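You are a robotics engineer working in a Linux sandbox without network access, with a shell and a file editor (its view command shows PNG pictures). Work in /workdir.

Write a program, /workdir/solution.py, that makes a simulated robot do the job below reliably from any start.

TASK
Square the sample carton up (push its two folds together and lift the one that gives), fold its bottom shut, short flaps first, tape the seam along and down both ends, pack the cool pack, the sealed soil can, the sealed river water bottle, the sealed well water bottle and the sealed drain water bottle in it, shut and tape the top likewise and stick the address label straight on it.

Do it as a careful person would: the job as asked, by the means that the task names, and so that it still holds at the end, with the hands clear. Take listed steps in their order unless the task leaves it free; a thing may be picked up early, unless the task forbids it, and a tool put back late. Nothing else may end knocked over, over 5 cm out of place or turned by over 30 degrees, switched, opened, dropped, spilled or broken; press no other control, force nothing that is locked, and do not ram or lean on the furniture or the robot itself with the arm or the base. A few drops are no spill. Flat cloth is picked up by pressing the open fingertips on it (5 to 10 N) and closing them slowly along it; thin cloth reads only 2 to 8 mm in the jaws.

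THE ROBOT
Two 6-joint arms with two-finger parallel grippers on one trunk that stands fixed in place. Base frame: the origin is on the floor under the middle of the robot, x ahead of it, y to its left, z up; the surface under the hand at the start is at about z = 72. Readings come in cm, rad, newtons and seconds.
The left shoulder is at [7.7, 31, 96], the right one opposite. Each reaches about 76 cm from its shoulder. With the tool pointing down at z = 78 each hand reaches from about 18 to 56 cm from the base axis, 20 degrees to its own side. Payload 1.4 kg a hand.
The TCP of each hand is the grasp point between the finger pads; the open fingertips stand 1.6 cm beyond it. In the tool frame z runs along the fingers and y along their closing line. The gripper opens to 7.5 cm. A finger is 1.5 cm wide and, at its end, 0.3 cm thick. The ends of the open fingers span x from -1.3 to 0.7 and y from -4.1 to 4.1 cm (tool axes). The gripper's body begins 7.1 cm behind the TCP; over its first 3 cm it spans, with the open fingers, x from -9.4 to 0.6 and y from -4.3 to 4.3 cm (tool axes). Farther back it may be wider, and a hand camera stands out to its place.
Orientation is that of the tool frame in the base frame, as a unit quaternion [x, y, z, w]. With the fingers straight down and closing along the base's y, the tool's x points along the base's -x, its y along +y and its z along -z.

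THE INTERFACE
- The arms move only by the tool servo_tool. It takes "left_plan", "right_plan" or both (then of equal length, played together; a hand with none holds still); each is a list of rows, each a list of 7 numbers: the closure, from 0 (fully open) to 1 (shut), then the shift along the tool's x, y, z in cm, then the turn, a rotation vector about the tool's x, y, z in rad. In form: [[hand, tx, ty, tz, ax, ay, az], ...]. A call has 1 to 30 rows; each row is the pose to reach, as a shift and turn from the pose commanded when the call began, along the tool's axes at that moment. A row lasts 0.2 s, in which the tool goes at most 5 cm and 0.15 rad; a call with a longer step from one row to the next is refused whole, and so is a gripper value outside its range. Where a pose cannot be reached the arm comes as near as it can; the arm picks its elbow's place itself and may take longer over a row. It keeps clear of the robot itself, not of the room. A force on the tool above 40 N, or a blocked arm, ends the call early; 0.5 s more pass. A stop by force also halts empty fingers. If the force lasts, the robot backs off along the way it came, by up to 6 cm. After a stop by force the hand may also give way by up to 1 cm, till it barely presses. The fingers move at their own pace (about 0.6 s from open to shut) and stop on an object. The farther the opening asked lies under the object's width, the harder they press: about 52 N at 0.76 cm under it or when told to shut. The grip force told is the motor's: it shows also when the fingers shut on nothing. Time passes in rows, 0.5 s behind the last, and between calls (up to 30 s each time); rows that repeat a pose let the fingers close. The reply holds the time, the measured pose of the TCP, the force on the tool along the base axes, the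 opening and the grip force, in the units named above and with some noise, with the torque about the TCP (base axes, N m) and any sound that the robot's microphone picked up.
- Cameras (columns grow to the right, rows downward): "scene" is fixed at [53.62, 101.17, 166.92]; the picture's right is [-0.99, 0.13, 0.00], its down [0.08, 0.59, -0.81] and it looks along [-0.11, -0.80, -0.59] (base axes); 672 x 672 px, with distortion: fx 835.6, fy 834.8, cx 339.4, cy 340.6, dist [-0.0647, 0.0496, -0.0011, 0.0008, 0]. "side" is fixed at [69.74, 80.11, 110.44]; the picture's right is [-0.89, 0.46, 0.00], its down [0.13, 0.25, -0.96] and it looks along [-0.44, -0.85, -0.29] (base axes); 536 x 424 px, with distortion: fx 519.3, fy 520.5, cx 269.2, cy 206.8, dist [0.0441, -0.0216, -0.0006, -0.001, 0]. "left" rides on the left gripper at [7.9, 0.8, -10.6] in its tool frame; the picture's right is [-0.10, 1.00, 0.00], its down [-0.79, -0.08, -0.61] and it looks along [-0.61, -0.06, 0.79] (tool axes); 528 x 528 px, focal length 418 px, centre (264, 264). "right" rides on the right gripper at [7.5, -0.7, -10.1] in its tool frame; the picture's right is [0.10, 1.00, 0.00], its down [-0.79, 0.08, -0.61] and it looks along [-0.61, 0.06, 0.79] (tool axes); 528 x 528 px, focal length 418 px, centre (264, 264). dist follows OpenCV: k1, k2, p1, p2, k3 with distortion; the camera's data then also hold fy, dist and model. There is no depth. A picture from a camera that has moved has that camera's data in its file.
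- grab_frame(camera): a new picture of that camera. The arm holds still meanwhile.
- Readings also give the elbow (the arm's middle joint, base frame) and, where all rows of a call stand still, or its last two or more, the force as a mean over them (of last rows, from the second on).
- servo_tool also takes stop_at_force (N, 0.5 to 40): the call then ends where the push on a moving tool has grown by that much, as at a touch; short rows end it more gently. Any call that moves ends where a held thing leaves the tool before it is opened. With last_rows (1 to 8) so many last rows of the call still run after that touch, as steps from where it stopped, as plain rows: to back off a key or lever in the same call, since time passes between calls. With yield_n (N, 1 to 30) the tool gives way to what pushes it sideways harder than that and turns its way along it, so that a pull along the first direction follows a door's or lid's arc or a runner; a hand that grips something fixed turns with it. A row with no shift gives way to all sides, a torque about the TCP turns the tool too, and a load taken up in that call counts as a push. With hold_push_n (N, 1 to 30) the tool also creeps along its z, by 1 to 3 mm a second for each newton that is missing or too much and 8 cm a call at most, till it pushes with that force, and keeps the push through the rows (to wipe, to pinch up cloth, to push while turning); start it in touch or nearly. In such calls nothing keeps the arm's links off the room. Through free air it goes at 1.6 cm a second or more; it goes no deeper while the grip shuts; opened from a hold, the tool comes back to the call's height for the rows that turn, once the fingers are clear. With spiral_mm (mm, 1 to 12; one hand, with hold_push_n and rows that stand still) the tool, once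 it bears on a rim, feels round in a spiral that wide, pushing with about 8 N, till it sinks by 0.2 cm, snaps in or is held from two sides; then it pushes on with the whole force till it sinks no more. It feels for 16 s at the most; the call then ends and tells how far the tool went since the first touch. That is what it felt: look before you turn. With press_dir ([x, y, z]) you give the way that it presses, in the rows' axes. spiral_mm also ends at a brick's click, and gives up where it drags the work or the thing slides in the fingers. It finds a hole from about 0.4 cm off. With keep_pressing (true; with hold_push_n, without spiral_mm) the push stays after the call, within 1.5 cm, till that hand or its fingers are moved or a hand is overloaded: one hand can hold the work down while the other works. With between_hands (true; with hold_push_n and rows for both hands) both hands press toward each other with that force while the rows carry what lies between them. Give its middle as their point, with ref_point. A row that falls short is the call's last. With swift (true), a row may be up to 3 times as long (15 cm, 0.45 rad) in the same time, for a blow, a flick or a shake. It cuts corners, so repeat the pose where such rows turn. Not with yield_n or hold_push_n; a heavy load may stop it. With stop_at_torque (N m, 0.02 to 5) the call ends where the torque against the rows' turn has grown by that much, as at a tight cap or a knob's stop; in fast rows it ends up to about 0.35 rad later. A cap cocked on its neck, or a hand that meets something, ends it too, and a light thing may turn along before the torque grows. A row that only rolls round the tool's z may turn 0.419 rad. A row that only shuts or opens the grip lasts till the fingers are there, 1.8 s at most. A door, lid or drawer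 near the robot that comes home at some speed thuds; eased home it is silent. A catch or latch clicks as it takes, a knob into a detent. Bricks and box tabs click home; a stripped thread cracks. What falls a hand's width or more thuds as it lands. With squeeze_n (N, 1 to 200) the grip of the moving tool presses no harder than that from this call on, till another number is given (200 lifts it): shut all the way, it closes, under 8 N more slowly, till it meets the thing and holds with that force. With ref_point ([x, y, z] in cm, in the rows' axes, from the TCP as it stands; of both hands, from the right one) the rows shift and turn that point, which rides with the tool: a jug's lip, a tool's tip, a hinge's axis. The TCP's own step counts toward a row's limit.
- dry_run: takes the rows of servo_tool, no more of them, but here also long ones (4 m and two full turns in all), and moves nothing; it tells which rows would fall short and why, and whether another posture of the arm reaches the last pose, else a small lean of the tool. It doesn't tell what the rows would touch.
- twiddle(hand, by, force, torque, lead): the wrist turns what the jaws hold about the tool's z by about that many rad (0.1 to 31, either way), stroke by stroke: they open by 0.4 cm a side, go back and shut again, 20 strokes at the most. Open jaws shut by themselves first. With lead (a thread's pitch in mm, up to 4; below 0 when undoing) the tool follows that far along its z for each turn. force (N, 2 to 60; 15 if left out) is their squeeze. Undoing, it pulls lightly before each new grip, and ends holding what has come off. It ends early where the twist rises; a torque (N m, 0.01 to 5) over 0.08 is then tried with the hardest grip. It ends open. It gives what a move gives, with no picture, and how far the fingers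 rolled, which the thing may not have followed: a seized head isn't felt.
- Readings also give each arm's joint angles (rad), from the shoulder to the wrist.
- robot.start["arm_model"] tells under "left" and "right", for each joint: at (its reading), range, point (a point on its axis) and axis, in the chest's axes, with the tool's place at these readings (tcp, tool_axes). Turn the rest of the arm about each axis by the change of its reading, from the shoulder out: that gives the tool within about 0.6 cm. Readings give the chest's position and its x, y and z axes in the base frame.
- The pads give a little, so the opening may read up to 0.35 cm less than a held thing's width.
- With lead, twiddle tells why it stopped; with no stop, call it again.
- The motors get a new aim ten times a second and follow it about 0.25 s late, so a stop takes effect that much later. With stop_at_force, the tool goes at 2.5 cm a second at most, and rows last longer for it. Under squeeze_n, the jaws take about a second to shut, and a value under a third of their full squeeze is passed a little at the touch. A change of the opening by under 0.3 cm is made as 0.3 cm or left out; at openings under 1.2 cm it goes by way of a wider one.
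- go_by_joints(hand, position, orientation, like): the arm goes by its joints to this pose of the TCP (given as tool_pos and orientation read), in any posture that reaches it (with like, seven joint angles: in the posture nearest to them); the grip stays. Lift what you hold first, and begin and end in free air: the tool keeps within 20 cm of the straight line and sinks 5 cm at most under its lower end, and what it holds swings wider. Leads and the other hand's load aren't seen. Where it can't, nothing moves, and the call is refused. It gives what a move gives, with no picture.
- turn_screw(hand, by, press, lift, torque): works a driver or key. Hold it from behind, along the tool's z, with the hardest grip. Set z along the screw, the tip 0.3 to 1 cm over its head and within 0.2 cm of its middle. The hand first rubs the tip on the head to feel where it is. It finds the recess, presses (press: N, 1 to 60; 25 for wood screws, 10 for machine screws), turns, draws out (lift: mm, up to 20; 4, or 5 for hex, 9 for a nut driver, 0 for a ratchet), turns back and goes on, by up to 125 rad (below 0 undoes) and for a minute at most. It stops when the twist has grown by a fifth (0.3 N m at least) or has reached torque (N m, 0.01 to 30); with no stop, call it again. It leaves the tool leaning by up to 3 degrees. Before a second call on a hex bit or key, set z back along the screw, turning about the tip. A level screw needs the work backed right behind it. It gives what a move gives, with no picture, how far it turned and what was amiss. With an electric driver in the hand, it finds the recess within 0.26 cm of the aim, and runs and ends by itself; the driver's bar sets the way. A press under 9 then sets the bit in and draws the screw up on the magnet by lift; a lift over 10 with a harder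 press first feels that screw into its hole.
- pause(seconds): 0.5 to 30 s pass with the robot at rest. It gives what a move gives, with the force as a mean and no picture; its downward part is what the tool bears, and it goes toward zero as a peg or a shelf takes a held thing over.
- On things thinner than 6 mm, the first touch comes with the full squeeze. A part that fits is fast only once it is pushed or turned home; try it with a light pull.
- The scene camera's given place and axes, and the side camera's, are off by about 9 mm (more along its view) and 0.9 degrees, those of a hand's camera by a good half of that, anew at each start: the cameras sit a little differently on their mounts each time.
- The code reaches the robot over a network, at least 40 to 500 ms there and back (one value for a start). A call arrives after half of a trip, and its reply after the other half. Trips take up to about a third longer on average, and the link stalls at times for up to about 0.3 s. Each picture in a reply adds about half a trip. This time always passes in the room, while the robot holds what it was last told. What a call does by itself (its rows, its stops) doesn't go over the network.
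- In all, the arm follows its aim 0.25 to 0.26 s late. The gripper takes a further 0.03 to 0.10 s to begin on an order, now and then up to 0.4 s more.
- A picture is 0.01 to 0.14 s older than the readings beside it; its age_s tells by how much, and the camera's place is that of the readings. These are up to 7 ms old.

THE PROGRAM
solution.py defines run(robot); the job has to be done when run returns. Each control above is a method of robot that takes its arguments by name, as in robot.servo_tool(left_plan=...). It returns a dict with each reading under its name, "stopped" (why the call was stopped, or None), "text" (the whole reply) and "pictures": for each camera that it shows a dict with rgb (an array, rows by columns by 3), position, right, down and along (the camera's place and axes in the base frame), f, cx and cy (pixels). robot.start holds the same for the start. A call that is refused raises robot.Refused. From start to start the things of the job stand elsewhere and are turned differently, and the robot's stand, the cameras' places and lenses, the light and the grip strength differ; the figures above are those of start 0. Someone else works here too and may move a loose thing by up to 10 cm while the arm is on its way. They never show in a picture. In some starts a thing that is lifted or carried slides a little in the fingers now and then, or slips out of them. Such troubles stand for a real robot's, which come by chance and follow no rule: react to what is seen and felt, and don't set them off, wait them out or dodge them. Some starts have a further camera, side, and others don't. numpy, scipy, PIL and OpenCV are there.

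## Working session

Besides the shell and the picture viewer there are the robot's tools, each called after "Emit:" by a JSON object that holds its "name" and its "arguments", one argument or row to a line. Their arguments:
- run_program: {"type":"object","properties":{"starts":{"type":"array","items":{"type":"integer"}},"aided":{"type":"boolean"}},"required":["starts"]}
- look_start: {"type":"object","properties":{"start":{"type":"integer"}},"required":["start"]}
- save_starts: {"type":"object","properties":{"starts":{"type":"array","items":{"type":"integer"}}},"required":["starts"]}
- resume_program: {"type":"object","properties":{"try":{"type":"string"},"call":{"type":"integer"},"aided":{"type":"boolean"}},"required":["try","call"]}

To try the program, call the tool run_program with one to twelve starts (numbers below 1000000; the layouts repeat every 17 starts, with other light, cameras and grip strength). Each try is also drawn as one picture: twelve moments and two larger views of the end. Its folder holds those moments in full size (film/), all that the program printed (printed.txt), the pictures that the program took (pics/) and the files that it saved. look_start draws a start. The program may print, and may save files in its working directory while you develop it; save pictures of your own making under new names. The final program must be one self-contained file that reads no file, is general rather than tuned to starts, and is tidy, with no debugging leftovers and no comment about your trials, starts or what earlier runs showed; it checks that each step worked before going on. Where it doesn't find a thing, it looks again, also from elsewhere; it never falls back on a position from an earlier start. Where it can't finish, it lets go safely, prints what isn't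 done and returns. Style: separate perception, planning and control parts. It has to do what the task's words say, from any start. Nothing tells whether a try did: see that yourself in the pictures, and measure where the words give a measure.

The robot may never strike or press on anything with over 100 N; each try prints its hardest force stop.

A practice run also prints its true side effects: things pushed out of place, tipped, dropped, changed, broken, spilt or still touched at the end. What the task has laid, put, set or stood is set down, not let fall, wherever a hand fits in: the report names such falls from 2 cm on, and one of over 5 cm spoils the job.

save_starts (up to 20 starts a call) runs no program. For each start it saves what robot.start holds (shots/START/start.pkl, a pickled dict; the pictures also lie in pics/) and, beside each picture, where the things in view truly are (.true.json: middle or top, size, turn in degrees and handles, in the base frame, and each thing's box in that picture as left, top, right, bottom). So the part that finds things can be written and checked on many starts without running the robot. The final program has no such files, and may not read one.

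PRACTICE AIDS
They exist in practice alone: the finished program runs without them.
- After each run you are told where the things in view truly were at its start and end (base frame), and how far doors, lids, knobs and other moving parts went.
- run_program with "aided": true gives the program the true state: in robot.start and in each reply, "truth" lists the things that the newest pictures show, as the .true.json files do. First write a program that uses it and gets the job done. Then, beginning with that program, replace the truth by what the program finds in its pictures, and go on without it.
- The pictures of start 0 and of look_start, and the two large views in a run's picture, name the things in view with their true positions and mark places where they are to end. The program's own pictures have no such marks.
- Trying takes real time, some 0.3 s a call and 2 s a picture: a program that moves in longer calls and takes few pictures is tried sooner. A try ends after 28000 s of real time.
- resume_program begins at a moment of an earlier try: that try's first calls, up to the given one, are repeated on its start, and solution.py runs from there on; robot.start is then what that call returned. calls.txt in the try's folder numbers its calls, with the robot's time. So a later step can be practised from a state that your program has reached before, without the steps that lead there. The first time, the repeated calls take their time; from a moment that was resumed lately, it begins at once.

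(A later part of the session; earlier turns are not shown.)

```bash
cd /workdir; cat src/e_planning.py src/f_motions.py
```

```text
# =====================================================================================================
# Planning
# =====================================================================================================

PARKED = np.array([-0.6, 0.0, 1.35, 1.1, 1.57, 0.0])
RANDOM = np.random.default_rng(1)
PAST_TIP = np.flatnonzero(FROM_TIP > 2.4)                           # spheres that must never touch the work
TAPER = np.clip(FROM_TIP / 10, 0.3, 1)[PAST_TIP]                    # near the tips less room will do
JOINT_SWEEP = np.array([45, 45, 38, 24, 18, 10.0])                  # cm that the hand goes for one rad


class World:
    """Everything on the table, as last seen."""

    def __init__(self):
        self.table = self.gun_home = None
        self.label_waiting = True
        self.leaflet, self.feeder, self.gun, self.flat = Leaflet(), make_feeder(), make_gun(), make_flat_carton()
        self.carton = self.flat                 # a Box, once it is open
        self.bottles = [make_bottle(f'{water} water bottle', colour)
                        for water, colour in (('river', BLUE), ('well', GREEN), ('drain', RED))]
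        self.items, self.packed = [make_cool_pack(), make_can()] + self.bottles, []

    def things(self):
        return [self.leaflet, self.feeder, self.gun, self.carton] + self.items

    def loose(self):
        """The things that somebody might move, and that are still needed."""
        return [self.gun] + [self.feeder] * self.label_waiting + self.items

    def fixtures(self):
        """The obstacles that have to stay where they are."""
        return self.solids(self.carton, *self.items)

    def solids(self, *without):
        """All obstacles but these things. Until the leaflet is found, all space at its height is one."""
        if self.leaflet.place is None:
            return [Solid([60, 0, TABLE_Z], [200, 200, Leaflet.HEIGHT + 1])]
        return self.table.surroundings() + [solid for thing in self.things() if thing.place is not None
                                            and thing not in without for solid in thing.solids()]


def room_left(arm, q, gap, solids, other=None, held=(), work=()):
    """How much room (cm) an arm has in these postures; only the fingertips may touch the table.

    `other` holds the other arm's spheres, `held` those of a load in the tool frame; `work` is a bar to the arm alone.
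    """
    spheres = arm.spheres(q, gap)
    room = [trunk_clearance(spheres) - 1.5, clearance(spheres, RADII, solids),
            clearance(spheres[..., len(HAND):, :], RADII[len(HAND):], work) + 2,
            ((spheres[..., PAST_TIP, 2] - RADII[PAST_TIP] - TABLE_Z) / TAPER).min(-1)]
    if other is not None:
        room.append(separation(spheres, WIDE_RADII, *other))
    if len(held):
        pos, rot = arm.pose(q)
        load = pos[..., None, :] + held[:, :3] @ np.swapaxes(rot, -1, -2)
        links = slice(len(HAND) + 4, None)
        room += [clearance(load, held[:, 3], [*solids, *TRUNK, *SHOULDERS]),
                 (load[..., 2] - held[:, 3] - TABLE_Z).min(-1),
                 separation(load, held[:, 3], spheres[..., links, :], RADII[links])]
        if other is not None:
            room.append(separation(load, held[:, 3], *other))
    return np.min(room, 0)


def room_at_work(pos, rot, gap, work):
    """How much room a hand has at solids that only its fingertips may touch."""
    own = PAST_TIP < len(HAND)
    spheres, radii = hand_spheres(pos, rot, gap)[..., PAST_TIP[own], :], RADII[PAST_TIP[own]]
    return np.min([((solid.distance(spheres) - radii) / TAPER[own]).min(-1) for solid in work], 0)


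def ease(arm, pos, rot, gap, solids, **conditions):
    """Like room_left, for poses of the tool; nearness to the joints' limits counts as lack of room."""
    q, leeway = arm.solve(pos, rot)
    room, gap = np.array(20 * leeway), np.broadcast_to(gap, leeway.shape).ravel()
    able = np.flatnonzero(leeway > 0)
    for batch in np.array_split(able, 1 + len(able) // 800) if len(able) else ():
        room.flat[batch] = np.minimum(room.flat[batch],
                                      room_left(arm, q.reshape(-1, 6)[batch], gap[batch], solids, **conditions))
    return room


def plan_route(arm, start, goal, room, wanted=3.0):
    """Postures from start to goal between which `room` (a function of postures) stays ample."""
    ends = np.array([start, goal])
    end_room = np.minimum(room(ends), wanted) - 0.4

    def slack(q):
        away = (np.abs(q[..., None, :] - ends) * JOINT_SWEEP).max(-1)
        outward = arm.chain(q)[0][..., 4, :] - arm.base
        radial = (outward * heading(np.degrees(arm.sign * q[..., 0]))).sum(-1)
        return np.minimum(room(q) - np.minimum(wanted, (end_room + 0.1 * away).min(-1)), radial - 5)

    def free(a, b):
        line = np.linspace(a, b, 3 + int(norm((b - a) * JOINT_SWEEP) / 1.5))
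        return slack(line[::6]).min() > 0 and slack(line).min() > 0

    if free(start, goal):
        return [start, goal]
    nodes = [ends]
    for pos, rot in zip(*arm.pose(ends)):
        shifts = grid((0, 4, 9, 16), (0, 4, 9, 16))[1:] @ [Z, -rot[:, 2]]
        q, leeway = arm.solve(pos + shifts, rot)
        nodes.append(q[leeway > 0.02])
    for spread in (0.15, 0.3, 0.6):
        nodes.append(start + RANDOM.uniform(-0.2, 1.2, (90, 1)) * (goal - start) + RANDOM.normal(0, spread, (90, 6))
                     - spread * np.array([0, 0.8, 0.3, 0, 0, 0]))
    nodes = np.vstack(nodes)
    nodes = nodes[((slack(nodes) > 0) & (arm.leeway(nodes) > 0.05)) | (np.arange(len(nodes)) < 2)]
    cost, checked = norm((nodes[:, None] - nodes) * JOINT_SWEEP) + 6, set()
    cost[0, 1] = cost[1, 0] = np.inf
    for _ in range(700):
        before = dijkstra(cost, indices=1, return_predecessors=True)[1]
        if before[0] < 0:
            break
        route = [0]
        while route[-1] != 1:
            route.append(before[route[-1]])
        for a, b in zip(route, route[1:]):
            if (a, b) not in checked and not free(nodes[a], nodes[b]):
                cost[a, b] = cost[b, a] = np.inf
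                break
            checked.add((a, b))
        else:
            return list(nodes[route])
    if wanted > 1.6:
        return plan_route(arm, start, goal, room, wanted / 2)
    raise Setback('no free way for the arm')


# ---- views

def in_sight(eyes, points, solids):
    """Whether no solid stands between each eye (n, 3) and each point (m, 3)."""
    shares = np.linspace(0.05, 0.9, 18)[:, None]
    lines = eyes[:, None, None] + shares * (points[:, None] - eyes[:, None, None])
    return clearance(lines, 0.0, [*solids, *TRUNK, *SHOULDERS]) > 0.6


def image_points(arm, mount, q, points):
    """Where points (m, 3) fall in a hand's camera: x / z, y / z and z, for each posture."""
    pos, rot = arm.pose(q)
    seen = (points - (pos + rot @ mount[0])[:, None]) @ (rot @ mount[1])
    return np.concatenate([seen[..., :2] / np.maximum(seen[..., 2:], 1), seen[..., 2:]], -1)


def sample_views(arm, mount, points, distances, solids, other, count=3000, lowest=35):
    """Free postures whose camera looks at one of the points, and which of the points each one sees."""
    rise = np.degrees(np.arcsin(RANDOM.uniform(sin(lowest), 1, count)))
    axes = aim(RANDOM.uniform(0, 360, count), rise, RANDOM.uniform(0, 360, count))
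    eye = RANDOM.choice(points, count) - RANDOM.uniform(*distances, (count, 1)) * axes[..., 2]
    rot = axes @ spin(0, -0.22) @ mount[1].T
    pos = eye - rot @ mount[0]
    free = ease(arm, pos, rot, FULL_GAP, solids, other=other) > 3.5
    q = arm.solve(pos[free], rot[free])[0]
    x, y, depth = np.moveaxis(image_points(arm, mount, q, points), -1, 0)
    framed = (depth > 10) & (np.abs(x) < 0.54) & (y > -0.54) & (y < np.where(np.abs(x) < 0.17, 0.2, -0.15))
    return q, framed, eye[free]


def calibration_views(arm, mount, landmarks, solids, other, count):
    """Postures whose views of the landmarks tell the most about the joints' offsets."""
    q, seen, eyes = sample_views(arm, mount, landmarks, (22, 48), solids, other)
    seen &= in_sight(eyes, landmarks, solids)
    base = image_points(arm, mount, q, landmarks)
    changes = [image_points(arm, mount, q + step, landmarks) for step in np.diag(OFFSET_SPREAD)]
    changes += [image_points(arm, mount, q, landmarks + shift) for shift in (X, Y)]
    slopes = (np.stack(changes, -1) - base[..., None])[:, :, :2] * (300 * seen[..., None, None])
    news, known, chosen = np.einsum('nmia,nmib->nab', slopes, slopes), np.eye(8), []
    for _ in range(min(count, len(q))):
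        best = np.trace(np.linalg.inv(known + news)[:, :6, :6] * np.outer(*[OFFSET_SPREAD * JOINT_SWEEP] * 2),
                        axis1=1, axis2=2).argmin()
        chosen.append(q[best])
        known, news[best] = known + news[best], 0
    return sorted(chosen, key=lambda posture: posture[5])


# ---- the hands' motions

HOME = Place()
PAD = np.array([0.0, 0.0, 0.8])          # between the pads, near the fingertips


class Motion:
    """A step of one hand. way(subject, *style) gives its targets; the styles come best first.

    An awkward style counts as having little room, so it is used only where no other will do.
    """

    def __init__(self, hand, way, *choices, awkward=lambda *style: False):
        self.hand, self.way, self.styles = hand, way, list(itertools.product(*choices))
        self.most_room = np.array([0.8 if awkward(*style) else 9.0 for style in self.styles])

    def rate(self, arm, subject, solids, frames=(HOME,), work=(), **conditions):
        """For each frame by which the subject may be moved: the best style and the room along its way."""
        ways = [self.way(subject, *style) for style in self.styles]
        pos, rot, gap = (np.array([[getattr(target, part) for target in way] for way in ways])
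                         for part in ('pos', 'rot', 'gap'))
        rooms = np.tile(1.5 + room_at_work(pos, rot, gap, work).min(-1) if work else self.most_room, (len(frames), 1))
        fit = rooms[0] > min(1.5, rooms.max() - 0.5) if work else rooms[0] > 0
        origins = np.array([frame.origin for frame in frames])[:, None, None]
        axes = np.array([frame.rot for frame in frames])[:, None, None]
        for batch in np.array_split(np.arange(len(frames)), min(len(frames), 1 + len(frames) * pos.size // 30000)):
            poses = origins[batch] + apply(axes[batch], pos[fit] - HOME.origin), axes[batch] @ rot[fit]
            cells = np.ix_(batch, fit)
            rooms[cells] = np.minimum(rooms[cells], ease(arm, *poses, gap[fit], solids, **conditions).min(-1))
        best = (np.minimum(rooms, 3) - 0.4 * np.linspace(0, 1, len(ways)) - 99 * ~fit).argmax(-1)
        return [self.styles[index] for index in best], rooms[np.arange(len(frames)), best]

    def sweep(self, subject, style):
        """The spheres of the hand along its way."""
        centres = np.vstack([hand_spheres(target.pos, target.rot, target.gap) for target in self.way(subject, *style)])
        return np.c_[centres, np.resize(HAND[:, 3], len(centres))]


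def finger(side, gap):
    """The end of one open finger, in the tool frame."""
    return TIP + side * gap / 2 * Y


# Squaring up. The subject is the flat carton's place.

def stop_fold(flat, dip, head):
    return [Target.tip(flat.at(FLAT_ENDS[0] + u, 0, height), flat.aim(head, dip, head / 2 - 90), 0)
            for u, height in ((-2.4, 4), (-1.6, 0))]


def fold_arc(flat, angle, radius):
    return flat.at(HALF_LENGTH + radius * cos(angle), 0, radius * sin(angle))


def prising(flat, angle, rot):
    """The fingertips on the lifted fold, pushing it toward the other fold as hard as the creases need."""
    point = fold_arc(flat, angle, 15.9) + 0.4 * Z
    force = np.interp(angle, (10, 22, 38, 60, 110), (16, 13, 10, 6.5, 4))
    return Target.tip(point, rot).pushing(force * unit(flat.at(FLAT_ENDS[0]) - point))


def lift_fold(flat, dip, head):
    points = [flat.at(FLAT_ENDS[1] + 2, 0, height) for height in (4, 0)]
    points += [fold_arc(flat, angle, 15.8) for angle in (0, 55, 110)] + [fold_arc(flat, 40, 21)]
    return [Target.tip(point, flat.aim(180 - head, dip, 90 - head / 2), 0) for point in points]


STOP_FOLD = Motion(LEFT, stop_fold, (46, 52, 60), (15, 0, 30, 42, -20, -35), awkward=lambda dip, head: dip > 55)
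LIFT_FOLD = Motion(RIGHT, lift_fold, (46, 52, 60), (15, 0, 30, 42, 55, 68), awkward=lambda dip, head: max(dip, head) > 54)

# Standing up. The fingers fork the upper wall's flap, the lower one lifts it, then both pinch it.

FORK_DEPTH = 3.8


def raised_flap(box, tilt, dip, skew, roll, slack=0.0):
    """The hand at the flap while the tube is tipped up about its far end; the flap's edge lies over the lower finger."""
    rise, reach, slant = 2 * HALF_WIDTH * sin(box.shear), box.middle + FLAT_SIDE, max(0, dip - tilt)
    edge = box.place.at(1.4 * HALF_WIDTH * cos(box.shear), box.middle - reach * cos(tilt) + rise * sin(tilt),
                        reach * sin(tilt) + rise * cos(tilt))
    depth, rot = FORK_DEPTH - slant / 60, turn(box.place.u, -dip) @ box.place.aim(90 + skew, 0, roll)
    gap = min(FULL_GAP, 0.9 + 1.25 * depth * sin(slant) / cos(slant) + 1.3 * slack)
    return Target.tip(edge + depth * rot[:, 2], rot, gap, finger(np.sign(roll), gap - 2 * slack - 0.4))


def hanging_tilt(box):
    """The tilt at which the box hangs in balance from its flap."""
    return 56 if box.on_flaps else 45


def fork_flap(box, dip, skew, roll):
    under = raised_flap(box, 0, dip, skew, roll, slack=1.3)
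    lifts = [raised_flap(box, tilt, max(dip, tilt), skew, roll) for tilt in np.linspace(0, hanging_tilt(box) - 8, 5)]
    return [under.backed(5.5).raised(4), under.backed(5.5), under] + lifts


def lying_like(box):
    """The lying tube that would become this standing one if it were tipped up on the spot."""
    foot = box.place.world(-HALF_WIDTH * heading(box.shear))
    return Box(Place(*foot[:2], box.place.yaw).moved(v=-box.middle), box.shear, True, box.on_flaps)


def carry_stages(lying, standing):
    """The tube's places, tilts and heights while it is carried to where it shall stand, and set down leaning."""
    goal, hanging = lying_like(standing).place, hanging_tilt(lying)
    stages = (0, 0, -8, 0), (0.1, 1.5, -4, 1.5), (0.55, 1.5, 4, 1.5), (1, 0, 13, 1.4), (1, 0, 16, 0), (1, 0, 79 - hanging, 0)
    return [(lying.at(lying.place.toward(goal, share).moved(v=-back)), hanging + tilt, height)
            for share, back, tilt, height in stages]


def carry_tube(lying, standing, skew, roll):
    """While the tube hangs, its flap bends a little."""
    return [raised_flap(box, tilt, tilt + 4 * height, skew, roll).opened(0).raised(height)
            for box, tilt, height in carry_stages(lying, standing)]


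def raise_box(boxes, dip, skew, roll):
    """From the first of the boxes, which lies, to the second, which stands."""
    return fork_flap(boxes[0], dip, skew, roll) + carry_tube(*boxes, skew, roll)


FORK_STYLES = (35, 48, 60), (0, 25, -25), (90, -90)
FORK_FLAP = {hand: Motion(hand, fork_flap, *FORK_STYLES) for hand in HANDS}
RAISE_BOX = {hand: Motion(hand, raise_box, *FORK_STYLES) for hand in HANDS}

# Folding. The subject is the standing box.

END = {LEFT: LEFT_END, RIGHT: RIGHT_END}
OUTWARD = {LEFT: -1, RIGHT: 1}
TUBE_SHEAR = 52                          # about where the squared tube comes to rest when it is let go
PINCH_HOVER = 5.5


def pinch_end(box, hand):
    """A short flap between the fingers. The two hands stand askew, so that a push squares the tube."""
    place, sign = box.place, OUTWARD[hand]
    point = place.at(sign * HALF_LENGTH, 0, box.top + 5.4) + (2 * sign + 1.5) * heading(place.yaw + box.shear)
    return Target.tip(point, place.aim(box.shear, 54), 0)


def in_fork(box, angle):
    """The left hand's outer finger on its short flap, whose edge stays between the fingers, and the way to push."""
    point, push = box.on_flap(LEFT_END, angle, 6.1, 0.5, 0.2)
    gap, tilt = np.interp(angle, (10, 22, 34, 46), (0, 2.5, 3.5, 3.8)), np.interp(angle, (22, 70), (0, 15))
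    return Target.tip(point, turn(box.place.v, -tilt) @ box.place.aim(90, 55), gap, finger(1, gap)), push


def leave_fork(box):
    return [in_fork(box, angle)[0].opened(3.8).raised(up) for angle, up in ((45, 0.5), (30, 7))]


def hold_square(hand):
    def way(box):
        pinches = [pinch_end(box.at(shear=TUBE_SHEAR), hand), pinch_end(box, hand)]
        fork = [in_fork(box, angle)[0] for angle in (22, 70)] + leave_fork(box)
        return [pinches[0].opened(5).backed(PINCH_HOVER)] + pinches + (fork if hand == LEFT else [])
    return way


def on_short_flap(box, hand, angle, head, roll, radius=6.2):
    """The shut fingertips on a short flap, and the way to push."""
    point, push = box.on_flap(END[hand], angle, radius, proud=0.5)
    rot = box.place.aim(END[hand] + 180 - OUTWARD[hand] * head, np.interp(angle, (0, 90, 110), (48, 66, 72)), roll)
    return Target.tip(point, rot, 0), push


def fold_short(hand):
    return lambda box, head, roll: [on_short_flap(box, hand, angle, head, roll)[0] for angle in (-20, 45, 108)]


def back_wall(hand):
    def way(box, head, dip, roll):
        sign = OUTWARD[hand]
        rot = box.place.aim(END[hand] + 180 - sign * head, dip, roll)
        return [Target.tip(box.place.at(sign * (HALF_LENGTH + off), 0, box.top - 2.2 + up), rot, 0)
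                for off, up in ((4, 2), (0.5, 0))]
    return way


HOLD_SQUARE = {hand: Motion(hand, hold_square(hand)) for hand in HANDS}
FOLD_SHORT = {hand: Motion(hand, fold_short(hand), (0, 20, 40, 55, 70), (0, 30, -30, 60, -60)) for hand in HANDS}
BACK_WALL = {hand: Motion(hand, back_wall(hand), (0, 25, 50, 70), (28, 40, 55), (0, 60, -60)) for hand in HANDS}

SKI = np.array([-4.95, 0, -1.2])         # the middle of the fingers' slanted edge


def ski(box, head, lean):
    """The fingers' slanted edge comes down across both short flaps."""
    rot = turn(box.place.u, lean) @ box.place.aim(head, 90 + 31.6)
    return [Target.tip(box.place.at(0, -2.6, box.top + height), rot, 0, SKI) for height in (10, -0.7)]


def on_long_flap(box, side, angle, dip=10, inward=2.5):
    """The hand that pinches a long flap at its left end and turns with it."""
    sign = 1 if side == FAR_SIDE else -1
    point = box.on_flap(side, angle, 5.8, sign * (HALF_LENGTH - 0.35 - inward))[0]
    return Target.tip(point, turn(box.place.u, sign * angle) @ box.place.aim(0, dip), 0)


def long_fold(box):
    """How far the long flaps are rolled; on the lower box the wrist comes to the robot's body sooner."""
    return 74 if box.on_flaps else 60


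def roll_long(side):
    return lambda box, dip: [on_long_flap(box, side, 0, dip, -3).opened(4.5)] + [
        on_long_flap(box, side, angle, dip) for angle in (0, 40, long_fold(box))]


def over_long_flap(box, side, angle, head, dip):
    """A fingertip on a long flap, and the way to push. The hand grows steeper, and so stiffer, as the flap sinks.

    On the far flap the hand is open and rolled, so that its other finger comes down on the near flap last.
    """
    along, gap, roll = (6, 5.6, np.interp(angle, (50, 90), (-45, 0))) if side == FAR_SIDE else (3, 0, 0)
    point, push = box.on_flap(side, angle, 5.9, along, 0.4)
    rot = box.place.aim(head, np.interp(angle, (15, 90), (min(dip, 42), dip)), roll)
    return Target.tip(point, rot, gap, finger(1, gap)), push


def shut_long(side):
    return lambda box, *style: [over_long_flap(box, side, angle, *style)[0] for angle in (15, 90)]


SKI_ON = Motion(RIGHT, ski, (0, 180), (0, 8, 15))
ROLL_LONG = {side: Motion(LEFT, roll_long(side), (12, 20, 28, 38, 48)) for side in (FAR_SIDE, NEAR_SIDE)}
SHUT_LONG = {LEFT: Motion(LEFT, shut_long(FAR_SIDE), (0,), (55, 48, 40)),
             RIGHT: Motion(RIGHT, shut_long(NEAR_SIDE), (145, 130, 110), (38, 46))}


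def reach_in(box):
    """The farthest poses for packing."""
    return [Target.tip(box.place.at(u, 0, height + lift), box.place.aim(0, dip), 5)
            for u, height, dip in ((0, 1, 90), (-9.2, 6.8, 100)) for lift in (0, 19)]


REACH_IN = Motion(RIGHT, reach_in)

# Taping, from the right end to the left.

GUN_GRIP = Target([-5.2, -1.7, -0.6], aim(0, 75, 180), 4.4)         # in the gun's frame
HANDLE_WIDTH, BLADE_WAY = 2.2, 137


def handle_hold(rot):
    """A hold on the handle, as near to the roll as the fingers' heels allow; none if they don't."""
    holds = [Target(GUN_GRIP.pos - back * X, rot, GUN_GRIP.gap) for back in range(9)]
    roll = Solid.post(*ROLL[:2], 5.35, -GUN_MID, GUN_MID)
    return [hold for hold in holds if clearance(hand_spheres(hold.pos, rot, hold.gap), HAND[:, 3], [roll]) > 0.8][:1]


# Holds for sliding the gun on the table: by the handle, or by the roller with the blade between the fingers.
GUN_HOLDS = [hold for dip, rolls in ((90, (0,)), (75, (0, 180)), (60, (0,))) for head in (0, 180) for roll in rolls
             for hold in handle_hold(aim(head, dip, roll))] + [
    Target.tip(ROLLER + 1.7 * heading(BLADE_WAY) - 0.2 * Z, aim(BLADE_WAY, dip, 180), 2 * ROLLER_RADIUS + 2.2)
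    for dip in (110, 100, 90, 80, 70)]
TAPE_DOWN = 4.7
START_LEAN, EDGE_LEAN, END_LEAN, CUT_LEAN = 10, 78, 54, 34
END_U = HALF_LENGTH + BOARD / 2
ROLLER_U = END_U + ROLLER_RADIUS
HANDOVER_U = 3.5                         # from here on the tape holds the flaps


def in_hand(grip, points):
    return (points - grip.pos) @ grip.rot


HELD_ROLLER = in_hand(GUN_GRIP, ROLLER)
HELD_GUN = Load(4.0, in_hand(GUN_GRIP, 2.5 * X), np.c_[in_hand(GUN_GRIP, GUN_SPHERES[:, :3]), GUN_SPHERES[:, 3]])


def on_gun(place, hold):
    return Target(place.world(hold.pos + GUN_MID * Z), place.rot @ hold.rot, hold.gap)


def roller_at(box, u, height, force=ZERO, lean=None):
    """The hand when the roller's middle is here, over the seam; the handle leans the way it goes."""
    if lean is None:
        lean = np.interp(u, (-9, HANDOVER_U), (np.interp(height, (-TAPE_DOWN, -1), (END_LEAN, EDGE_LEAN)), START_LEAN))
    axes = box.place.rot @ np.array([sin(lean) * X - cos(lean) * Z, cos(lean) * X + sin(lean) * Z, -Y]).T
    target = Target.tip(box.place.at(u, 0, box.top + height), axes @ GUN_GRIP.rot, 0, HELD_ROLLER)
    return target.pushing(box.place.rot @ force, at=HELD_ROLLER)


def tape_seam(box):
    return [roller_at(box, *stop) for stop in (
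        (ROLLER_U + 3, -TAPE_DOWN), (ROLLER_U, 4), (HANDOVER_U, 1), (-2, 1), (-7, 1), (-ROLLER_U, 1),
        (-ROLLER_U, -2), (-ROLLER_U, -TAPE_DOWN), (-ROLLER_U - 1, -TAPE_DOWN, ZERO, CUT_LEAN))]


def taping_spheres(arm, box):
    """The right arm and the gun on their way beyond the handover."""
    way = tape_seam(box)[2:]
    pos, rot = np.array([target.pos for target in way]), np.array([target.rot for target in way])
    gun = pos[:, None] + HELD_GUN.spheres[:, :3] @ np.swapaxes(rot, -1, -2)
    centres = np.concatenate([arm.spheres(arm.solve(pos, rot)[0], HANDLE_WIDTH), gun], 1)
    return centres.reshape(-1, 3), np.tile(np.r_[WIDE_RADII, HELD_GUN.spheres[:, 3]], len(way))


def pin_down(box, u, head, dip, roll):
    return [Target.tip(box.place.at(u, 5.8, box.top + height), box.place.aim(head, dip, roll), 0) for height in (4, 0)]


TAPE_SEAM = Motion(RIGHT, tape_seam)
PIN_DOWN = Motion(LEFT, pin_down, (-4.5, -6, -7.5), (-50, -35, -20), (35, 26), (-40, 0, -80))

# Turning over. The box is taken between a fingertip on each end wall, beside its centre of mass, and swings onto
# its far wall. From there it is raised by a flap.

SWING = (-4.0, 11.85), (0.0, 17.7), (1.2, 12.35)                    # the fingertips' way, as (v, height)


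def after_swing(place):
    return Box(place.moved(v=SWING[-1][0] + 1.3), 90, lying=True, on_flaps=False)


def pivot(place, hand, v, height, head, dip, roll):
    sign = OUTWARD[hand]
    rot = place.aim(END[hand] + 180 - sign * head, dip, sign * roll)
    return Target.tip(place.at(sign * (END_U + 0.3), v, height), rot, 0)


def turn_over(hand):
    return lambda box, *style: [pivot(box.place, hand, *stop, *style).shifted(OUTWARD[hand] * off * box.place.u)
                                for stop, off in zip(SWING, (3, 0, 0))]


def swing_of(box):
    """The space that the box takes while it is turned over."""
    return [Solid.on(box.place, (-END_U, END_U), (-15, 14), (0, 30))]


TURN_OVER = {hand: Motion(hand, turn_over(hand), (0, 20, 35, 50, 65), (22, 30, 45, 55), (0, 30, 60, 90, -60))
             for hand in HANDS}

# Labelling. The left hand holds the label's free end between an upper and a lower finger.

LABEL_FREE = 9.8                         # how far the label reaches beyond the fingertips
LABEL_V = 3.5                            # its place beside the seam


def on_label(along, point, dip, skew, roll):
    return Target.tip(point, turn(along.v, dip) @ along.aim(skew, 0, roll), 0)


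def peel_label(feeder, dip, skew, roll):
    along = feeder.moved(yaw=90)
    grip = on_label(along, along.at(LABEL_LENGTH / 2 - LABEL_FREE, 0, LABEL_HEIGHT - 0.2), dip, skew, roll)
    return [grip.backed(4).opened(3), grip.opened(3)] + [grip.shifted(up * Z - back * along.u) for back, up in ((9, 7), (8, 14))]


def laying_label(box, angle, skew, roll):
    """The hand when the label slopes at this angle from where its far end belongs."""
    point = box.place.at(LABEL_LENGTH / 2 - LABEL_FREE * cos(angle), LABEL_V, box.top + LABEL_FREE * sin(angle))
    return on_label(box.place, point, 34, skew, roll)


def lay_label(box, skew, roll):
    high, low = laying_label(box, 45, skew, roll), laying_label(box, 7, skew, roll)
    return [high.raised(6), high, low, low.shifted(-5 * box.place.u)]


def label_load(skew, roll):
    hand = on_label(HOME, ZERO, 0, skew, roll)
    points = grid((3, 6, 8.5), (-2.3, 2.3), (0,)) @ spin(1, 0.15).T
    return Load(0.02, TIP, np.c_[in_hand(hand, points), np.full(len(points), 1.8)])


def dab_label(box, head, dip, roll):
    return [Target.tip(box.place.at(u, LABEL_V, box.top), box.place.aim(head, dip, roll), 0) for u in (4, 0.4, -4)]


LABEL_HOLDS = list(itertools.product((0, 15, -15, 30, -30), (-90, 90)))
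DAB_LABEL = Motion(RIGHT, dab_label, (135, 110, 160, 85), (62, 72, 50), (0, 45, -45))
```

```bash
cd /workdir; cat src/j_worker.py src/z_job.py; cat tmp/region.py tmp/p4.py
```

```text
# =====================================================================================================
# The job
# =====================================================================================================

OVERVIEWS = {LEFT: [((35, 42, 124), (45, 42)), ((42, 25, 124), (58, 18)), ((36, 14, 124), (38, -2))],
             RIGHT: [((20, -60, 117), (12, -54)), ((38, -38, 124), (45, -40)), ((34, -18, 122), (32, -18))]}


class Worker:
    """The robot with its senses and its map of the table: travelling, looking and finding."""

    def __init__(self, robot):
        self.hands = Hands(robot)
        self.eyes = Eyes(self.hands)
        self.world = World()
        self.arms = self.hands.arms
        self.work = None                        # where the box is worked on
        self.zone = NO_SPHERES                  # the space that is to be kept free for that
        self.last_seen = self.world.flat        # the carton, as the cameras last showed it
        self.scores = {}

    # ---- travelling

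    def travel(self, hand, goal, gap=None, without=()):
        """Take a hand round all obstacles to a target or a posture."""
        hands, arm, exact = self.hands, self.arms[hand], isinstance(goal, Target)
        if exact:
            gap = goal.gap
            goal, leeway = arm.solve(goal.pos, goal.rot)
            if leeway < 0:
                raise Setback('a pose is out of reach')
        now = hands.targets[hand]
        gap = now.gap if gap is None else gap
        solids, other, widest = self.world.solids(*without), hands.spheres(OTHER[hand]), max(gap, hands.gap(hand))
        route = plan_route(arm, arm.solve(now.pos, now.rot)[0], goal,
                           lambda q: room_left(arm, q, widest, solids, other=other, held=hands.loads[hand].spheres))
        hands.follow(hand, route, gap, 0.6 if hands.loads[hand].weight else 1.0)
        if exact:
            hands.settle(hand)

    def park(self, *hands):
        for hand in hands:
            if np.abs(self.hands.joints(hand) - PARKED).max() > 0.1:
                self.travel(hand, PARKED)

    def approach(self, **targets):
        """Bring hands to their targets; an arm that stands in the way is parked first."""
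        for hand, target in targets.items():
            arm = self.arms[hand]
            there = arm.spheres(arm.solve(target.pos, target.rot)[0], target.gap)
            if separation(there, WIDE_RADII, *self.hands.spheres(OTHER[hand])) < (8 if hand in list(targets)[:1] else 1):
                self.park(OTHER[hand])
            self.travel(hand, target)

    def withdraw(self, hand):
        """Open a pinch and draw the hand back from whatever it touches; a load is only lifted clear."""
        hands, arm, loaded = self.hands, self.arms[hand], self.hands.loads[hand].weight
        if not loaded:
            hands.grip(hand, min(FULL_GAP, max(hands.targets[hand].gap, hands.gap(hand) + 1.6)))
        solids = self.world.solids(*[self.world.gun] * (loaded > 1), *self.world.items * (loaded > 0))
        for back, up in ((0 if loaded else 4.5, 0), (0, 6), (0, 6), (0, 6)):
            if room_left(arm, hands.joints(hand), hands.gap(hand), solids, held=hands.loads[hand].spheres) > 2.5:
                return
            goal = hands.targets[hand].backed(back).raised(up)
            if ease(arm, goal.pos[None], goal.rot[None], goal.gap, [], other=hands.spheres(OTHER[hand]))[0] > -1:
                with suppress(Setback):
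                    hands.move(1.0, **{hand: goal})

    # ---- looking

    def overview(self, hand, eye, spot):
        """The easiest posture that puts a hand's camera at `eye`, looking at a spot on the table."""
        arm, (offset, tilt) = self.arms[hand], self.eyes.mount(hand)
        line = np.array([*spot, TABLE_Z]) - eye
        rot = aim(bearing(line), np.degrees(np.arcsin(-unit(line)[2])), np.arange(0, 360, 10)) @ spin(0, -0.1) @ tilt.T
        pos = eye - rot @ offset
        q = arm.solve(pos, rot)[0]
        return q[(np.minimum(ease(arm, pos, rot, FULL_GAP, []), 4) - 0.3 * np.abs(q[:, 5])).argmax()]

    def look_at(self, hand, points, distances=(25, 38), without=(), unlike=()):
        """A picture from a viewpoint that shows as many of the points as may be, away from earlier ones."""
        arm, points = self.arms[hand], np.atleast_2d(points)
        q, seen, eyes = sample_views(arm, self.eyes.mount(hand), points.mean(0, keepdims=True), distances,
                                     self.world.solids(), self.hands.spheres(OTHER[hand]), 1500)
        if not len(q):
            return None
        x, y, _ = np.moveaxis(image_points(arm, self.eyes.mount(hand), q, points), -1, 0)
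        seen = (np.abs(x) < 0.6) & (y > -0.6) & (y < np.where(np.abs(x) < 0.2, 0.3, -0.1))
        seen &= in_sight(eyes, points, self.world.solids(*without))
        score = (4 * seen.mean(1) + unit(eyes - points.mean(0))[:, 2]
                 - norm((q - self.hands.joints(hand)) * JOINT_SWEEP) / 80)
        for picture in unlike:
            score -= np.maximum(0, 1 - norm(eyes - picture.pos) / 20)
        self.travel(hand, q[score.argmax()], FULL_GAP)
        return self.eyes.take(hand)

    # ---- the first survey

    def survey(self):
        """Calibrate arms and cameras, and map the table."""
        world, pictures = self.world, []
        for views in zip(OVERVIEWS[LEFT], OVERVIEWS[RIGHT]):
            for hand, view in zip(HANDS, views):
                self.hands.follow(hand, [self.hands.joints(hand), self.overview(hand, *view)], FULL_GAP)
                pictures.append(self.eyes.take(hand))
        pictures.append(self.eyes.take('scene'))
        singles = [Survey([picture], (40, 0), 65) for picture in pictures]
        for bottle in world.bottles:
            bottle.place = consensus(bottle, singles)
        world.carton.place = Survey(pictures, (35, -5), 65).search(world.carton, np.arange(-195, -14, 6))[0]
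        landmarks = [thing for thing in (world.carton, *world.bottles) if thing.place is not None]
        sightings = self.sight_all(landmarks, pictures)
        calibrate(self.eyes, pictures, sightings)
        self.map_table(pictures)
        spots = np.vstack([world.carton.place.world(cuboid(FLAT_ENDS, (-FLAT_SIDE, FLAT_SIDE), (2,)))]
                          + [bottle.place.at(0, 0, 8.5) for bottle in world.bottles if bottle.place is not None])
        for hand in HANDS:
            self.park(OTHER[hand])
            for posture in calibration_views(self.arms[hand], self.eyes.mount(hand), spots, world.solids(),
                                             self.hands.spheres(OTHER[hand]), 6):
                self.travel(hand, posture)
                pictures.append(self.eyes.take(hand))
                sightings += self.sight_all(landmarks, pictures[-1:])
        self.park(RIGHT)
        pictures.append(self.eyes.take('scene'))
        self.residual = calibrate(self.eyes, pictures, sightings + self.sight_all(landmarks, pictures[-1:]))
        for hand in HANDS:
            self.hands.adopt(hand)
        for hand in (RIGHT, LEFT, None):
            doubtful = self.map_table(pictures)
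            if not doubtful:
                return
            for thing in doubtful if hand else ():
                picture = self.look_at(hand, self.outline_points(thing), (30, 45), (thing,), pictures)
                pictures += [picture] if picture else []
                self.park(hand)
        raise Setback(f'the {doubtful[0].name} is not to be seen')

    @staticmethod
    def sight_all(things, pictures):
        sightings = [(thing, picture, sight(thing, picture)) for thing in things for picture in pictures]
        return [sighting for sighting in sightings if sighting[2] is not None]

    def map_table(self, pictures):
        """Find the table and all things on it. Returns those that don't show clearly."""
        world, survey = self.world, Survey(pictures, (35, -5), 90)
        world.table = find_table(survey)
        facing = world.table.place.yaw - 90
        cells = np.dstack([survey.points, np.full(survey.points.shape[:2], TABLE_Z)])
        allowed = world.table.inset(cells) > 0
        turns = {world.leaflet: facing + np.arange(-12, 13, 4), world.carton: facing + np.arange(-90, 90, 5)}
        doubtful = []
        for thing in [world.leaflet, world.carton, world.feeder, world.gun, *world.bottles, *world.items[:2]]:
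            place, score = survey.search(thing, turns.get(thing), allowed)
            thing.place, quality = measure(thing, place, pictures)
            self.scores[thing.name] = score, quality
            doubtful += [thing] * (not is_clear(score, quality))
            for solid in thing.solids():
                allowed &= solid.distance(cells) > 0
        return doubtful

    # ---- finding things again

    def search_near(self, thing, pictures, reach=15, turns=36):
        """Where the pictures show a thing that may have been shifted a little, and how clearly."""
        survey = Survey(pictures, thing.place.origin, reach + thing.radius)
        cells = np.dstack([survey.points, np.full(survey.points.shape[:2], TABLE_Z)])
        allowed = norm(cells - thing.place.origin) < reach
        allowed &= clearance(cells[..., None, :] + Z / 2, 0.0, self.world.solids(thing, *self.world.items)) > 0
        return survey.search(thing, thing.place.yaw + np.arange(-turns, turns + 1, 4) if thing.period else None, allowed)

    def outline_points(self, thing):
        corners = np.vstack([solid.centre + (CORNERS * solid.half) @ solid.rot.T for solid in thing.solids()])
        return corners[corners[:, 2] > TABLE_Z + 0.5] + Z

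    def views_of(self, thing, distances, hands=HANDS):
        """More and more pictures of a thing: yields all that were taken so far."""
        pictures = [self.eyes.take('scene')]
        for hand in sorted(hands, key=lambda hand: norm(self.arms[hand].base - thing.place.origin)) * 2:
            picture = self.look_at(hand, self.outline_points(thing), distances, (thing,), pictures)
            if picture:
                pictures.append(picture)
                yield pictures

    def find(self, thing, hands=HANDS):
        """Measure a thing anew; from more viewpoints, and further round, as long as it doesn't show clearly."""
        for pictures in self.views_of(thing, (20 + thing.radius / 2, 32 + thing.radius / 2), hands):
            for reach, turns in ((15, 36), (24, 180)):
                place, score = self.search_near(thing, pictures, reach, turns)
                place, quality = measure(thing, place, pictures)
                self.scores[thing.name] = score, quality
                if is_clear(score, quality):
                    thing.place = place
                    return
        raise Setback(f'the {thing.name} is not to be seen')

    def check_things(self):
        """A glance from the scene camera, to follow whatever has been moved."""
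        world, pictures = self.world, [self.eyes.take('scene')]
        for thing in world.loose():
            points = thing.place.world(thing.pattern[0][0])
            shown = in_sight(pictures[0].pos[None], points, world.solids(thing))[0] & (pictures[0].classes_at(points) != HIDDEN)
            if shown.mean() > 0.8 and self.search_near(thing, pictures, 2, 4)[1] < 0.3:
                place, score = self.search_near(thing, pictures)
                print('MOVED', thing.name, score, place.numbers - thing.place.numbers)
                if score > 0.5:
                    thing.place = place
                self.find(thing)

    def confirm(self, thing, *hands):
        """From where the hands wait: make sure that a thing is still in its place, and measure it once more."""
        pictures = [self.eyes.take(name) for name in ('scene', *hands)]
        (_, anywhere), (_, here) = self.search_near(thing, pictures, 12, 20), self.search_near(thing, pictures, 2, 4)
        self.scores[thing.name] = anywhere, here
        if anywhere > max(here + 0.15, 0.3):
            raise Setback(f'the {thing.name} is not where it was')
        return measure(thing, thing.place, pictures, 0.7)[0]

    def find_box(self, shear=6, flaps=10, hands=HANDS, or_else=()):
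        """Measure the opened carton anew; its shear and its flaps may have changed by about so much."""
        world = self.world
        for pictures in self.views_of(world.carton, (36, 50), hands):
            box, quality = locate_box([world.carton, *or_else], pictures, [3, 3, 8, shear] + [flaps] * 4)
            self.scores['box'] = quality, len(pictures)
            if quality > 0.55:
                world.carton, self.last_seen = box, box.at()
                return box
        raise Setback('the carton is not to be seen as expected')

    def find_carton(self):
        """Find the carton after a setback: it may be as it was last seen, as it was to be, or in between."""
        world = self.world
        guesses = [Box(state.place, 4, lying=True) if state is world.flat else state
                   for state in (world.carton, self.last_seen)]
        world.carton, *others = guesses + [box.at(shear=40) for box in guesses if box.shear < 10]
        box = self.find_box(15 if world.carton.on_flaps else 2, 3 if world.carton.lying else 15, or_else=others)
        if box.lying and box.shear < 9:
            world.carton = self.last_seen = world.flat
            world.flat.place = box.place
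            self.find(world.flat)

    def confirm_box(self, *hands, flaps=0):
        """From where the hands wait: make sure that the carton is still in its place."""
        box = self.world.carton
        seen, _ = locate_box([box], [self.eyes.take(name) for name in ('scene', *hands)], [3, 3, 6, 0] + [flaps] * 4)
        self.scores['box'] = seen.numbers - box.numbers
        if seen.place.distance(box.place) > 1.8 or abs(seen.place.yaw - box.place.yaw) > 7:
            raise Setback('the carton is not where it was')
        return seen



class Job(Labeller):
    """The whole job. Each step goes by what was last seen, so that it can be begun again after a setback."""

    TRIES = 4

    def __init__(self, robot):
        super().__init__(robot)
        self.flat_place, self.steps_done = None, 0

    def steps(self):
        return [('find everything on the table', self.survey),
                ('make room', self.make_room),
                ('square the carton up', self.open_carton),
                ('stand it up', self.stand_up),
                ('fold the short bottom flaps', self.fold_shorts),
                ('fold the long bottom flaps', self.fold_longs),
                ('tape the bottom', self.seal),
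                ('turn the box over', self.turn_over),
                ('pack the samples', self.fill_box),
                ('fold the short top flaps', self.fold_shorts),
                ('fold the long top flaps', self.fold_longs),
                ('tape the top', self.seal),
                ('take the label', self.take_label),
                ('stick the label on', self.stick_label),
                ('put the tape gun back', self.return_gun)]

    def make_room(self):
        """Lay the gun ready, choose where to work and clear that space."""
        self.stage_gun()
        self.flat_place, self.work, self.zone = plan_layout(self.world, self.arms)
        self.clear(self.zone)
        self.park(*HANDS)

    def fill_box(self):
        self.zone = NO_SPHERES
        self.pack()

    def let_go(self):
        """Come out of whatever the hands were doing, put down what they hold, and park."""
        hands, world, carton = self.hands, self.world, self.world.carton
        with suppress(Setback):
            hands.relax(*HANDS)
        if self.holds_gun() and hands.gap(RIGHT) < 1:
            self.lose_gun()
        if carton is not world.flat:
            world.carton = carton.at(angles=[0] * 4)                # flaps may spring up
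        try:
            for hand in (RIGHT, LEFT):
                self.withdraw(hand)
            if self.holds_gun():
                self.park(LEFT)
                self.lay_gun()
            elif any(load.weight for load in hands.loads.values()):
                self.regain(self.carry)
            self.park(*HANDS)
        finally:
            world.carton = carton

    def take_step(self, name, step):
        """Returns whether the step has worked, at once or after setbacks."""
        for attempt in range(self.TRIES):
            try:
                if attempt:
                    self.let_go()
                if attempt and self.steps_done:
                    self.find_carton()
                if self.steps_done > 1:
                    self.check_things()
                    self.clear(self.zone)
                step()
                return True
            except Setback as setback:
                print(f'Setback while trying to {name}: {setback}')
        return False

    def run(self):
        for name, step in self.steps()[self.steps_done:]:
            if not self.take_step(name, step):
                break
            self.steps_done += 1
        with suppress(Setback):
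            self.let_go()
        left = [name for name, _ in self.steps()[self.steps_done:]]
        print('Not done: ' + '; '.join(left) if left else 'The carton is packed, taped and labelled.')


def run(robot):
    Job(robot).run()
from plan import *
names={id(SKI_ON):'ski',id(ROLL_LONG[FAR_SIDE]):'rF',id(ROLL_LONG[NEAR_SIDE]):'rN',id(SHUT_LONG[LEFT]):'sL',id(SHUT_LONG[RIGHT]):'sR',id(TAPE_SEAM):'tp',id(FOLD_SHORT[LEFT]):'fL',id(FOLD_SHORT[RIGHT]):'fR',id(BACK_WALL[LEFT]):'bL',id(BACK_WALL[RIGHT]):'bR',id(REACH_IN):'in',id(TURN_OVER[LEFT]):'tL',id(TURN_OVER[RIGHT]):'tR',id(RAISE_BOX[RIGHT]):'up'}
xs,ys=np.arange(36,53,2),np.arange(2,-29,-4)
for yaw in map(int,sys.argv[1:]):
    places=[Place(x,y,yaw) for y in ys for x in xs]; box=Box(HOME,90); R={}
    turning=[(m,{'work':swing_of(box)}) for m in TURN_OVER.values()]
    for tag,subject,steps in (('',box.upright(),[(REACH_IN,{})]+box_steps(box.upright())),("'",box,box_steps(box)+turning),('',(after_swing(HOME),box.upright()),[(RAISE_BOX[RIGHT],{})])):
        for m,c in steps: R[names[id(m)]+tag]=m.rate(ARMS[m.hand],subject,[],places,**c)[1]
    K=list(R); A=np.array([R[k] for k in K]); print('yaw',yaw,'x',xs)
    for i,y in enumerate(ys):
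        print(f'{y:4d}',' | '.join(f"{K[A[:,n].argmin()]:>4s}{A[:,n].min():5.1f}" for n in range(i*len(xs),(i+1)*len(xs))))
from plan import *
res={}
for n in map(int,sys.argv[1:]):
    w=world_of(n); w.gun_home=w.gun.place; t0=time.time(); arm=ARMS[RIGHT]
    def stage():
        g=staging_places(w,arm)
        if not g: print(n,'no staging',end=' '); return
        try: hold,path=plan_gun_shift(w,arm,*g)
        except Setback as e: print(n,e,end=' '); return
        w.gun.place=path[-1]
        print(n,'t%.0f gun'%(time.time()-t0),GUN_HOLDS.index(hold),path[-1].numbers-path[0].numbers,'%.1f %.1f'%(room_at_gun(arm,hold,path,w.solids(w.gun)).min(),room_to_lift(arm,path[-1:],w.solids(w.gun))[0]),end=' '); return 1
    staged=stage()
    t0=time.time(); P=plan_work(w,ARMS); t1=time.time()
    try:
        F,W,zone=plan_layout(w,ARMS); L=Box(F.moved(DRIFT),TUBE_SHEAR,True); H=plan_holding(w,ARMS,W); r=plan_raising(ARMS,L,H[0],w.fixtures()); s=plan_slide(w,ARMS,slide_path(w,F),w.fixtures()); s=(0,s and round(norm(s[LEFT][0].pos-s[RIGHT][0].pos)))
        print('t%.0f %.0f'%(t1-t0,time.time()-t1),len(P),'%.1f'%P[0][0],'W',W.numbers,'H',H[0].numbers,'%.1f'%H[1],'F',F.moved(8).numbers,'sq',[(m.rate(ARMS[m.hand],F,w.fixtures())[0][0],round(m.rate(ARMS[m.hand],F,w.fixtures())[1][0],1).item()) for m in (STOP_FOLD,LIFT_FOLD)],'up %.1f'%r[0],r[1:3],r[3].place.yaw,'slide',s[1:],len(in_the_way(w,zone))); res[n]=(F,W,zone,w.gun.place)
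        if not staged: w.carton=Box(W,90); w.items=[]; stage(); print()
    except Setback as e: print(e,len(P),P and (P[0][0],P[0][1].numbers))
    pickle.dump(res,open(f'lay_{sys.argv[1]}.pkl','wb'))
```

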